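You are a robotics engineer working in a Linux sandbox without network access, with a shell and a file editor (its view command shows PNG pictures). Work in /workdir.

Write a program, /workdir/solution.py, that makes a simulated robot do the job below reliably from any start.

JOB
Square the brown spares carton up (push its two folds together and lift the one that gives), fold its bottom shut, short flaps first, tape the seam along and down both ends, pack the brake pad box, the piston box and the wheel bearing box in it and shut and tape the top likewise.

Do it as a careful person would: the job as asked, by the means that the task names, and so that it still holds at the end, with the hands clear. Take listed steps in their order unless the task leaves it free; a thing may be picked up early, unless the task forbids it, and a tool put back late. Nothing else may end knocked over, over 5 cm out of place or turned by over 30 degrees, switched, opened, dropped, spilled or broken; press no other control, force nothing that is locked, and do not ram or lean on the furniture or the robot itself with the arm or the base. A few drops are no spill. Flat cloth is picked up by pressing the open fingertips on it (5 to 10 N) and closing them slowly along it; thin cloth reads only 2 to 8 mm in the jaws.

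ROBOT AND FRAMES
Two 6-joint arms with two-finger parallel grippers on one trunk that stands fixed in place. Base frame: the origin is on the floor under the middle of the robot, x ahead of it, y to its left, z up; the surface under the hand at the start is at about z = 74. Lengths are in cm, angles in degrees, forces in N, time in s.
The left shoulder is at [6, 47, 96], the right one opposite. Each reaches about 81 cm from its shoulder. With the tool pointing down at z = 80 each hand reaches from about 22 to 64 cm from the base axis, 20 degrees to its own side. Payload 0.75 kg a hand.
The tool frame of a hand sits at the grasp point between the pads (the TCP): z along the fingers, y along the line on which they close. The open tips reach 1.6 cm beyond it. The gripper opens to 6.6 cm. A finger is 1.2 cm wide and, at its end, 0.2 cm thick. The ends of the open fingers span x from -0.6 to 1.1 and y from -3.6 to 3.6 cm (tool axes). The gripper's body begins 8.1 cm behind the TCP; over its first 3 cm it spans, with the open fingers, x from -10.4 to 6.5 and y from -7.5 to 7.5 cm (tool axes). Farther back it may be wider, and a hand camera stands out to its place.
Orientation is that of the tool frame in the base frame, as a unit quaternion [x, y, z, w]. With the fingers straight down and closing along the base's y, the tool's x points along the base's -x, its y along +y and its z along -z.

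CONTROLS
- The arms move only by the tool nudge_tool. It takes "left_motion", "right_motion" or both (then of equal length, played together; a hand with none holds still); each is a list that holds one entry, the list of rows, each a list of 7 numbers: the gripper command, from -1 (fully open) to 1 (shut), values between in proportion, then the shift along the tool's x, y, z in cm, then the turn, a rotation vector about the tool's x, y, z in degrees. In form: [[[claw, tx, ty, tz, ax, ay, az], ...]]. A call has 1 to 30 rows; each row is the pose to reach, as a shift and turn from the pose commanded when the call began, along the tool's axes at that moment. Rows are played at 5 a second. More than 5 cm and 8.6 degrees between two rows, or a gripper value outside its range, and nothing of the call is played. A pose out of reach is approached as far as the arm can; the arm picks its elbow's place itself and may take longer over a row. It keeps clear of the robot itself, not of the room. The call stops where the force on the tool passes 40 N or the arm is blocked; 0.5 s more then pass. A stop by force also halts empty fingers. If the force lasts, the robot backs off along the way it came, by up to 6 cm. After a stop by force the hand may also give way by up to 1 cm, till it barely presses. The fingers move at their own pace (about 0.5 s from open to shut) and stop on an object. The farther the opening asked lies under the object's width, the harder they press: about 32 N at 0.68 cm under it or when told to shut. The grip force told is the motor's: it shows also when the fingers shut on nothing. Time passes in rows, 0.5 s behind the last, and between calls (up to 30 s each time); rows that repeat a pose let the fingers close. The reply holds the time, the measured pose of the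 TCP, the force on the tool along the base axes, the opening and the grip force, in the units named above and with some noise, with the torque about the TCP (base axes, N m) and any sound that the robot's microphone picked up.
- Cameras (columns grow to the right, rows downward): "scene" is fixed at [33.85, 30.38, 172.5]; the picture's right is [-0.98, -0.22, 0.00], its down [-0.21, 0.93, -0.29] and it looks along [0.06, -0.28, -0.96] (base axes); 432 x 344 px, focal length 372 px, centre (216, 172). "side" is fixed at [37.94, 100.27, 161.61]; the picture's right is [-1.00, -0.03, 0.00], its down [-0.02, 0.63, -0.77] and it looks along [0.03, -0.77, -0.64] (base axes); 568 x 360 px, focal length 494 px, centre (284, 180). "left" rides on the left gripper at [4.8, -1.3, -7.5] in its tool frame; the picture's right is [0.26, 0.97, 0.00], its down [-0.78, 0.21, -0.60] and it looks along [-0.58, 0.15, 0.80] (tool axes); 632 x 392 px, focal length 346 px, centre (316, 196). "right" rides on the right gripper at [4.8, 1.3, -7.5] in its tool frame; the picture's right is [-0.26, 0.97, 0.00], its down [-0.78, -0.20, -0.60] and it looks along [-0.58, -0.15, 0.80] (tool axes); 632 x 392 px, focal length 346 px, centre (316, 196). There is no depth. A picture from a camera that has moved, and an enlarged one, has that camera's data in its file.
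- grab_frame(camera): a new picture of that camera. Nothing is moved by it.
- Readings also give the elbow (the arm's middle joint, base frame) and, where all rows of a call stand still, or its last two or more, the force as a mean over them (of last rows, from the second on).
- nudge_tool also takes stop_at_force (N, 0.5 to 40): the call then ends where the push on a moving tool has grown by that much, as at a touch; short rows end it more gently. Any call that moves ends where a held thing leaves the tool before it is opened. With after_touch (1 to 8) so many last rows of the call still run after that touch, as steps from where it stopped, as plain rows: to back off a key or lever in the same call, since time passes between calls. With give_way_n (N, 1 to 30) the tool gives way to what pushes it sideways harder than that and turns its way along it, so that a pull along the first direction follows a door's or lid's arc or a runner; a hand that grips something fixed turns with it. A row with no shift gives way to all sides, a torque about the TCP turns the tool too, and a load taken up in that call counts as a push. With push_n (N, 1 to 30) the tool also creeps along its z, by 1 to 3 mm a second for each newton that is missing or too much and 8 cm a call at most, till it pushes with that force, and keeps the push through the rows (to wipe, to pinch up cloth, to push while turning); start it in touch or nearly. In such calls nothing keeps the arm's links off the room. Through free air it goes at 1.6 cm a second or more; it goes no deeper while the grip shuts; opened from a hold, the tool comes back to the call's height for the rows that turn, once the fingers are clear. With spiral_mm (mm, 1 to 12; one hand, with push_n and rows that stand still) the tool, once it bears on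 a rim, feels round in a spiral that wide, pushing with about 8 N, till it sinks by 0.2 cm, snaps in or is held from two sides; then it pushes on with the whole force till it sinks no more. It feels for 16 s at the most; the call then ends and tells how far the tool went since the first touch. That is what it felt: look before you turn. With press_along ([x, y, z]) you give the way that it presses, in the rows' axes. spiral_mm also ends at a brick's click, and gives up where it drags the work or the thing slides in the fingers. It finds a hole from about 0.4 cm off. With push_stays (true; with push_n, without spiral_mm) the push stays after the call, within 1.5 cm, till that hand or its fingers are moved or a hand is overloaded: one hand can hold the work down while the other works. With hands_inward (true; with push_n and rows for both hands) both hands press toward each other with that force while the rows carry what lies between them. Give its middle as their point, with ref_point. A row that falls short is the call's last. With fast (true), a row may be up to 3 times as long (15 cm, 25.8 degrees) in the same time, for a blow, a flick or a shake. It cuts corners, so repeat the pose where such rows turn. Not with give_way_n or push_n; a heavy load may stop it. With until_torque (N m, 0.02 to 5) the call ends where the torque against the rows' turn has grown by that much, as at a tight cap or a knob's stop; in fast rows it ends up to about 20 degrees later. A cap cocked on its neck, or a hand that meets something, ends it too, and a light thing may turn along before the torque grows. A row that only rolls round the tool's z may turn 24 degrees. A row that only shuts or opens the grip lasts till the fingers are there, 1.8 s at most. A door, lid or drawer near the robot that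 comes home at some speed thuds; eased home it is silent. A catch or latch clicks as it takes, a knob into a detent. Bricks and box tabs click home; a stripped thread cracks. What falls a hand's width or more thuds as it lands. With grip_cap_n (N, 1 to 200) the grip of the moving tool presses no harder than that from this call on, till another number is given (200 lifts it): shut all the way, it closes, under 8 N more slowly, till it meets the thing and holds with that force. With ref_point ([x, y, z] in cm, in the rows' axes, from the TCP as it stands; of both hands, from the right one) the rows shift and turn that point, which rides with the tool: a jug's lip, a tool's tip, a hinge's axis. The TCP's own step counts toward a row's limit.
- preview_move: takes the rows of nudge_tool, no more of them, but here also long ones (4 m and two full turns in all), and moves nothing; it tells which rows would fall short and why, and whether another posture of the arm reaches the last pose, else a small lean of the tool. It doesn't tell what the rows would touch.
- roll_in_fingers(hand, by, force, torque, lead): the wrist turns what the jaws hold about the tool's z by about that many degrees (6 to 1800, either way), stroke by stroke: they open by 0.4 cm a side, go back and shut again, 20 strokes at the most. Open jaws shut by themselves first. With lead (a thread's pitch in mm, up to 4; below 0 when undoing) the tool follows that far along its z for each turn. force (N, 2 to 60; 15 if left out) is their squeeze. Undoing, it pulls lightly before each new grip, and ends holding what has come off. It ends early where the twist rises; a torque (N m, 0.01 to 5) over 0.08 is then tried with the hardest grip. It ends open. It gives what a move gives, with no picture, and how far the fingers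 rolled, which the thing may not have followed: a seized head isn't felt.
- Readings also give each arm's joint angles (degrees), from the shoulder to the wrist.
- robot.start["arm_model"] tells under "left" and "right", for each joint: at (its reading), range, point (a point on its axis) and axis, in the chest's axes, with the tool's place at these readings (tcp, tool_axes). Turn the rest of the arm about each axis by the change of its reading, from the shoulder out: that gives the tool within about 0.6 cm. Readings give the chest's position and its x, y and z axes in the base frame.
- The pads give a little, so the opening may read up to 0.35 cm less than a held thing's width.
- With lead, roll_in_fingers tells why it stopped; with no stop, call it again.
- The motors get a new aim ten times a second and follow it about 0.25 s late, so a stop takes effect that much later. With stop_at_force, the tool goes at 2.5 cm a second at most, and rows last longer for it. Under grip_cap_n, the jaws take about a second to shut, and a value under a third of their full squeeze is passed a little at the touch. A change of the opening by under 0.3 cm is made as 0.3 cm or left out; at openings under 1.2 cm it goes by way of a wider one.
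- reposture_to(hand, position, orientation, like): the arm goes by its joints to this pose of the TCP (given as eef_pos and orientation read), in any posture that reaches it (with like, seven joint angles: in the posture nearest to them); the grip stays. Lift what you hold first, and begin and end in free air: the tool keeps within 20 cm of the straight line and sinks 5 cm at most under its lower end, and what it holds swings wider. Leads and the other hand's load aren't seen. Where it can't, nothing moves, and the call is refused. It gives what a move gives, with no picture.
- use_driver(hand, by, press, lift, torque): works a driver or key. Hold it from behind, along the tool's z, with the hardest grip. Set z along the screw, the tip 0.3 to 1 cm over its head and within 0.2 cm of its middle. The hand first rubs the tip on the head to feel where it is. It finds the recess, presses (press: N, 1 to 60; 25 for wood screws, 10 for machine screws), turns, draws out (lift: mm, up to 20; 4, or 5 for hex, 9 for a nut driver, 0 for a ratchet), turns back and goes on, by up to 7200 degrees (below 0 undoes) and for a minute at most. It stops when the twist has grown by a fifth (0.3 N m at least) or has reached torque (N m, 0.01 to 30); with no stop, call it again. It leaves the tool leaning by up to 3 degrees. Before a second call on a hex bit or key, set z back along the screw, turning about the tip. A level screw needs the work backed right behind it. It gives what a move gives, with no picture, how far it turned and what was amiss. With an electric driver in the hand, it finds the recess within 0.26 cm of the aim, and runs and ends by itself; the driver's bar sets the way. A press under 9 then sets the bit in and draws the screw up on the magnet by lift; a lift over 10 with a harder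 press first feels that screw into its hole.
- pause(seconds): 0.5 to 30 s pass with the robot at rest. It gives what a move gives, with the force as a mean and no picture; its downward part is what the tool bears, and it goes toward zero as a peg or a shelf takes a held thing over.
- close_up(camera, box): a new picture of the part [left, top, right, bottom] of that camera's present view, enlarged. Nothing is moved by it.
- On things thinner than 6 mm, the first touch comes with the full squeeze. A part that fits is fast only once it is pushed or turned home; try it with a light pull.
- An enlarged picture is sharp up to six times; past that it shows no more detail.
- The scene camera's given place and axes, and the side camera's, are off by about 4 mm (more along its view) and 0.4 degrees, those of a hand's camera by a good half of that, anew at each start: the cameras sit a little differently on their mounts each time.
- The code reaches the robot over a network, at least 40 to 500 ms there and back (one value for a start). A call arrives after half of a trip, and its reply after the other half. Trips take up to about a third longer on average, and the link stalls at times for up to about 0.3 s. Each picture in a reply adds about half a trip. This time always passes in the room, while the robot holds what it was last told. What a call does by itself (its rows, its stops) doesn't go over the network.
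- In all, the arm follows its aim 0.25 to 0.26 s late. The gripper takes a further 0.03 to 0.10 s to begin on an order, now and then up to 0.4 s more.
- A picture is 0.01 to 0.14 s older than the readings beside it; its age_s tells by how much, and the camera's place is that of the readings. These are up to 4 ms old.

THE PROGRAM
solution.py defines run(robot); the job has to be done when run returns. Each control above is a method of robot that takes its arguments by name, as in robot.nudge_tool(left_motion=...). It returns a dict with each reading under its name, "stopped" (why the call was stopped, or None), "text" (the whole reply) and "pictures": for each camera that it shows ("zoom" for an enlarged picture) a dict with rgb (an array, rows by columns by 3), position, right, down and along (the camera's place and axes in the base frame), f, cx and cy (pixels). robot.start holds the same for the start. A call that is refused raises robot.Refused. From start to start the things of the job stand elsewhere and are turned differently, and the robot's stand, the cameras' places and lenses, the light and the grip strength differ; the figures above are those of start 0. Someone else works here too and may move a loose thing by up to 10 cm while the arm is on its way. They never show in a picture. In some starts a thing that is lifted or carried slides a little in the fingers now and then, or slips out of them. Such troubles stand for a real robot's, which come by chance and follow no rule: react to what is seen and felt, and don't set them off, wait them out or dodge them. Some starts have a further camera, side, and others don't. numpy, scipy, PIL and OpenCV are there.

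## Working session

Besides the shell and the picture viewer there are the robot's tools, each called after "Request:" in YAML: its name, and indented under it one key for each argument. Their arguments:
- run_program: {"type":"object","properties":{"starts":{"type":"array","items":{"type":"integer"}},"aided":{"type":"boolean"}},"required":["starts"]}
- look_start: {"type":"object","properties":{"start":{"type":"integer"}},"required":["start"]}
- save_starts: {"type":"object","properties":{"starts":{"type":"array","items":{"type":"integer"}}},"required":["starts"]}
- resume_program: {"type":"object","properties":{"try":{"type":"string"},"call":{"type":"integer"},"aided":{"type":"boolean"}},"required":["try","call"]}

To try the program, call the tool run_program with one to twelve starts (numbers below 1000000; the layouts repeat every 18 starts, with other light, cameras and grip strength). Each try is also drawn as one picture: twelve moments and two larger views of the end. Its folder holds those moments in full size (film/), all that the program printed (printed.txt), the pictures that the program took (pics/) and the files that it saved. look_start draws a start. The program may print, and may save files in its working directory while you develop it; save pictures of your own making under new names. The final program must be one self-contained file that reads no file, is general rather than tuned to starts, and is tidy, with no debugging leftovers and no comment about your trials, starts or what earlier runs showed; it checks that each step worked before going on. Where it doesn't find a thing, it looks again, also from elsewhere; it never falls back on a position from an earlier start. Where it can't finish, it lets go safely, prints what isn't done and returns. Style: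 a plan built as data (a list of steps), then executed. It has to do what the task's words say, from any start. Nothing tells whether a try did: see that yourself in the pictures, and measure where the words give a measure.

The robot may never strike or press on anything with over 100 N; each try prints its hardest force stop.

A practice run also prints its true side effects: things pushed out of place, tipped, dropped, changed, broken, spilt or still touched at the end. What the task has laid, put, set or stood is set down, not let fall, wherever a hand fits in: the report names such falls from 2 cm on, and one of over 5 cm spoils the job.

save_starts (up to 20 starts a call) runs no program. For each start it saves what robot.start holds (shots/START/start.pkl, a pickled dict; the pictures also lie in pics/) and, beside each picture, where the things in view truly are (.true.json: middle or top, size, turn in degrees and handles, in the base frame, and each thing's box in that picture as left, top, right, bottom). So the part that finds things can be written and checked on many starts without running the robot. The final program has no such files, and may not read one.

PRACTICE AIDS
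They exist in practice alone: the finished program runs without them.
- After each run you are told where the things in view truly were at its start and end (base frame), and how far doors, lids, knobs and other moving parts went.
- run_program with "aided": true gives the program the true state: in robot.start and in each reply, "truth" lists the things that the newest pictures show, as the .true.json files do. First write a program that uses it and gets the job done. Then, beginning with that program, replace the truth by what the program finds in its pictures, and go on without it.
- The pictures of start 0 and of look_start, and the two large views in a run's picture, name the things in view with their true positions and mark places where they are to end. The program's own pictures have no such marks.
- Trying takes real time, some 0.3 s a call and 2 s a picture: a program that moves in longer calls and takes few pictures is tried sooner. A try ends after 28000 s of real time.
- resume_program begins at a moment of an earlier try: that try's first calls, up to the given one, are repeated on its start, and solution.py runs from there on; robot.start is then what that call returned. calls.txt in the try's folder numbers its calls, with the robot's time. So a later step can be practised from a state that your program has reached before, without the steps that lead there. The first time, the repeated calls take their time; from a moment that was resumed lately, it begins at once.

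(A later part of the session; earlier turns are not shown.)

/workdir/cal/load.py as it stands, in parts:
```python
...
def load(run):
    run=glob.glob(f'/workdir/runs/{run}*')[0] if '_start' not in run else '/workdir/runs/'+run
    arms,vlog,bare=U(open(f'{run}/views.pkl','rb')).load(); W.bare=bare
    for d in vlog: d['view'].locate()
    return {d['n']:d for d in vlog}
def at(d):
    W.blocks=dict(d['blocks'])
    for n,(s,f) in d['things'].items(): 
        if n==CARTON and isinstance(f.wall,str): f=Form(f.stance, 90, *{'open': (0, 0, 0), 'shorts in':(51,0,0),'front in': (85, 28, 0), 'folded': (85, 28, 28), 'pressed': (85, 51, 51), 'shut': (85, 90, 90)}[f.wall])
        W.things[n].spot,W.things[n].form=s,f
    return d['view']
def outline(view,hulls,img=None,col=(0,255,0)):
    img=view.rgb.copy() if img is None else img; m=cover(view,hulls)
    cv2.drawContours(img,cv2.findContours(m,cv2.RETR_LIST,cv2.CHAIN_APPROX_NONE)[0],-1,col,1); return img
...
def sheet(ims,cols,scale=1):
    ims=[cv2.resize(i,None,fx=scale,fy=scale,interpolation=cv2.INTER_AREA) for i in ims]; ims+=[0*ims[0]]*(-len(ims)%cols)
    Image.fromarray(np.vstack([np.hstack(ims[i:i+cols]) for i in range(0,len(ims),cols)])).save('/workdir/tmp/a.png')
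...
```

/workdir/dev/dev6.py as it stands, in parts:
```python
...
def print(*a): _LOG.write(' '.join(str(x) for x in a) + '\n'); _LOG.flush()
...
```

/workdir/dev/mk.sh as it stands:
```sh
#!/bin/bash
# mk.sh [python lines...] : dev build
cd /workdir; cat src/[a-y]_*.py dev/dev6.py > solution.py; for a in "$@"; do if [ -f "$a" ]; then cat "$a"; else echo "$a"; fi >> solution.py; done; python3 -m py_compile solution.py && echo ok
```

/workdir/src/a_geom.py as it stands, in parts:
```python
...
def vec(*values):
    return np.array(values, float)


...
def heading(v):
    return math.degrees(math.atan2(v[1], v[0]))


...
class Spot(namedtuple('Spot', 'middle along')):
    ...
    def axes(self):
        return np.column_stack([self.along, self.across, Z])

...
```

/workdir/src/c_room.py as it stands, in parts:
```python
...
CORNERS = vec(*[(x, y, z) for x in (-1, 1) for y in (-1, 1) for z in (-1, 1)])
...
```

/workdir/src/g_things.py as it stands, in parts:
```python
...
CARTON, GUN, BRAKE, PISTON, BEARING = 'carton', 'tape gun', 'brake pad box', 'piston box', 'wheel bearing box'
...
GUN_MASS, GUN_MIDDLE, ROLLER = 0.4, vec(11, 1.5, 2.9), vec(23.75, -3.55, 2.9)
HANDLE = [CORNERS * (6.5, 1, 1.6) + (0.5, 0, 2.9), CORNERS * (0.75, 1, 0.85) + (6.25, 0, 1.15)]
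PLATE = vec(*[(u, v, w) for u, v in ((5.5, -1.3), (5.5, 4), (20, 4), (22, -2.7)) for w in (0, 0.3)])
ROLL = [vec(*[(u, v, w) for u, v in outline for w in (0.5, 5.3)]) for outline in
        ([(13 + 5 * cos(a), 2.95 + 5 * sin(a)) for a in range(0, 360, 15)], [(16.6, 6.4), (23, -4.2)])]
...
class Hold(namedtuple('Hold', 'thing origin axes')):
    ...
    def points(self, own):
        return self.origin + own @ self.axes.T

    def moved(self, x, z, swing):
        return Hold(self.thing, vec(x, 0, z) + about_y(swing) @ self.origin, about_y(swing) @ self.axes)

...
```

View /workdir/tmp/a.png

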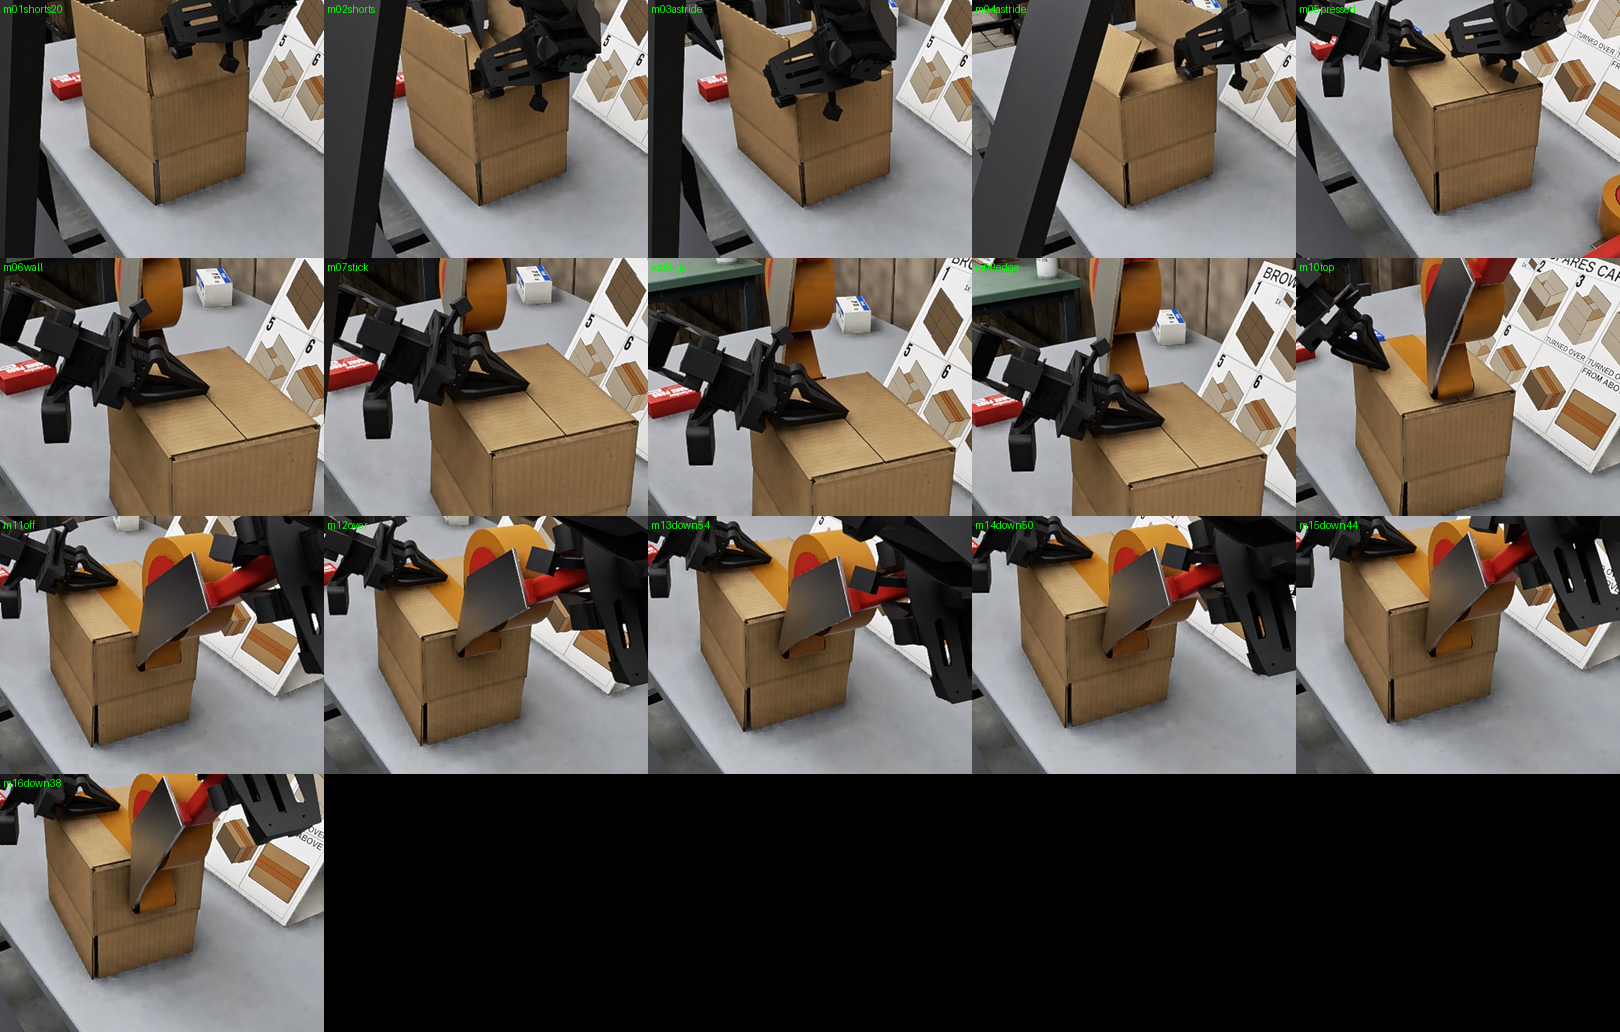

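```bash
cd /workdir && grep -h "hold tape" runs/089_start0/log.txt runs/091_start4/log.txt runs/088_start0/log.txt | cut -c1-150; cat > tmp/t.py <<'EOF'
exec(open('/workdir/cal/load.py').read())
L=load('101_start1'); ims=[]
for n in (68,69,70):
    d=L[n]; v=at(d); h=L[n+1]['hold'] if L[n+1]['hold'] and n==70 else d['hold']; p,R=v.tool
    t=d['truth'][GUN]; H=vec(*t['handles'][0]); dd=R.T@(vec(*t['centre'])-H); pv=heading((-dd[0],dd[2]))
    print(n,h.pivot,pv,h.origin,R.T@(H-p), t.keys())
    hh=h.moved(0,0,pv-h.pivot); hh=hh._replace(origin=R.T@(H+vec(.4,.35,0)-p)-hh.axes@vec(0,0,2.9))
    im=v.rgb.copy()
    for hulls,c in ((HANDLE,(0,255,0)),(ROLL,(0,255,255)),([PLATE],(255,0,255)),([ROLLER+CORNERS*(.7,.7,2.5)],(255,255,255))):
        outline(v,[p+hh.points(x)@R.T for x in hulls],im,c)
    ims+=[v.rgb,im]
sheet(ims,2,1.2)
EOF
python3 tmp/t.py
```

```text
  [499] v49 hold tape g (-0.3 0.3 -3.8) mis 0.080 w 2.18 err(-0.1 0.6 -0.0) piv 91.2 true 90.9
  [503] v50 hold tape g (-0.2 -0.2 15.2) mis 0.083 w 2.18 err(-0.0 0.5 -0.3) piv 106.5 true 106.1
  [513] v51 hold tape g (-0.2 0.6 0.3) mis 0.105 w 2.18 err(0.1 0.2 0.5) piv 106.8 true 106.7
  [680] v60 hold tape g (-0.3 0.6 -1.5) mis 0.059 w 2.18 err(0.0 0.5 0.1) piv 93.5 true 94.4
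  [683] v61 hold tape g (-0.2 0.1 10.4) mis 0.068 w 2.18 err(-0.1 0.5 0.1) piv 103.9 true 104.4
  [693] v62 hold tape g (-0.2 -0.2 1.8) mis 0.077 w 2.18 err(0.1 0.2 0.1) piv 105.8 true 105.1
  [1271] v106 hold tape g (-0.4 1.1 -3.3) mis 0.073 w 2.18 err(-0.0 0.5 0.7) piv 91.7 true 93.2
  [1274] v107 hold tape g (-0.1 1.6 7.2) mis 0.108 w 2.18 err(0.1 0.5 2.1) piv 99.0 true 105.4
  [1285] v108 hold tape g (-0.5 -2.3 8.1) mis 0.043 w 2.18 err(0.2 0.2 0.1) piv 107.0 true 106.4
  [1446] v117 hold tape g (-0.2 0.4 -1.0) mis 0.057 w 2.18 err(0.1 0.5 -0.1) piv 94.0 true 95.2
  [1449] v118 hold tape g (-0.2 -0.0 10.8) mis 0.057 w 2.18 err(-0.0 0.5 -0.2) piv 104.8 true 104.9
  [1459] v119 hold tape g (-0.3 0.2 1.6) mis 0.080 w 2.18 err(0.1 0.2 0.3) piv 106.4 true 105.1
  [522] v58 hold tape g (-1.0 1.2 5.5 -1.0) mis 0.069 w 2.16 err(0.1 -0.6 0.1) piv 100.5 true 100.2
  [524] v59 hold tape g (0.1 0.1 -4.4 -0.4) mis 0.062 w 2.16 err(0.2 -0.6 0.1) piv 100.6 true 101.7
  [535] v60 hold tape g (-0.1 -0.1 2.3 -0.7) mis 0.102 w 2.16 err(-0.5 -0.2 0.3) piv 102.9 true 102.5
  [550] v56 hold tape g (-0.7 1.8 5.0) mis 0.235 w 2.18 err(0.4 0.6 -1.4) piv 98.0 true 92.4
68 95.0 99.27421310120292 [ 2.5   0.   -0.97] [-0.85 -0.41 -0.27] dict_keys(['name', 'centre', 'size', 'yaw', 'tilt', 'foot_top_z', 'handles', 'seen'])
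69 105.00000000000001 102.86137227356022 [ 1.47  0.   -0.85] [-0.94 -0.43 -0.18] dict_keys(['name', 'centre', 'size', 'yaw', 'tilt', 'foot_top_z', 'handles', 'seen'])
70 100.13946636787772 102.66322942662451 [ 1.65  0.   -0.79] [-1.33 -0.4  -0.27] dict_keys(['name', 'centre', 'size', 'yaw', 'tilt', 'foot_top_z', 'handles', 'seen'])
```

View /workdir/tmp/a.png

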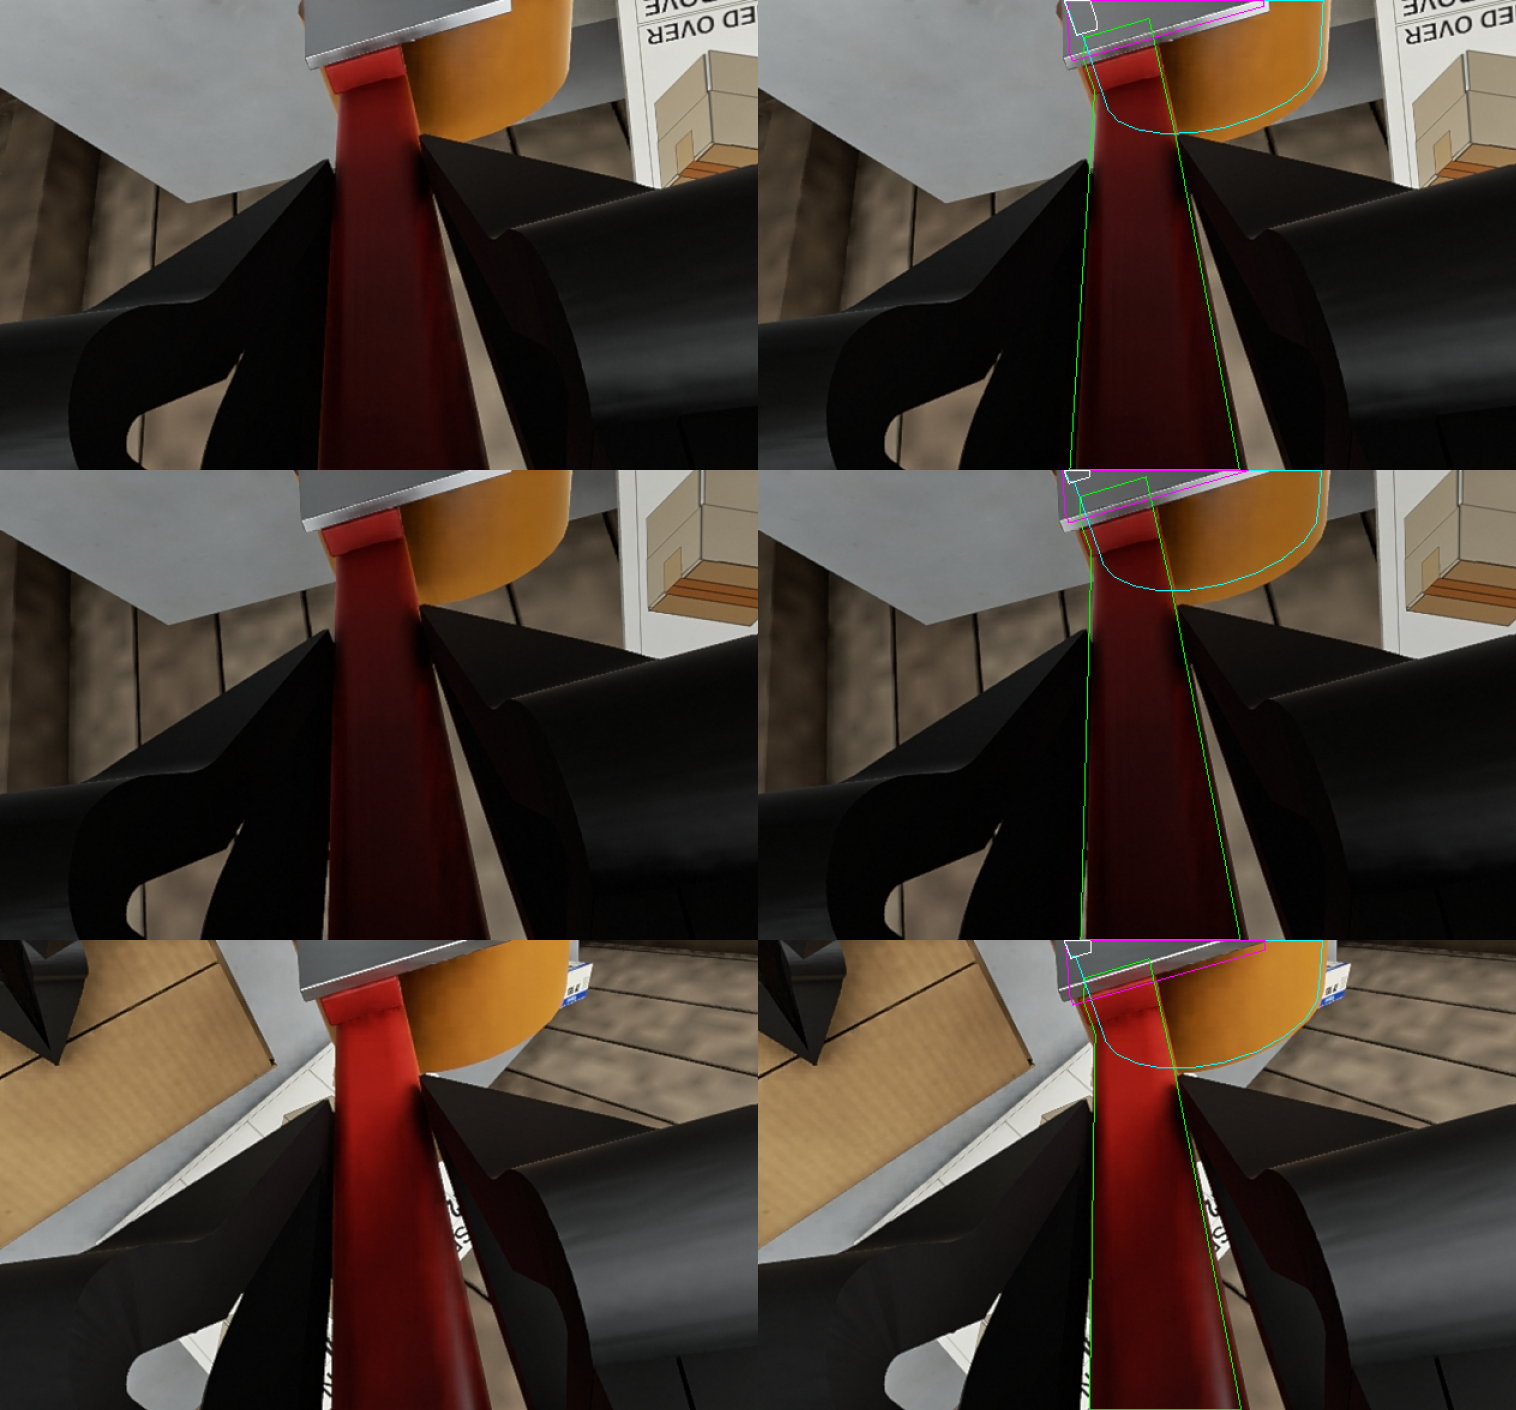

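```bash
cd /workdir; dev/mk.sh "TRIES=3"
```

```text
ok
```

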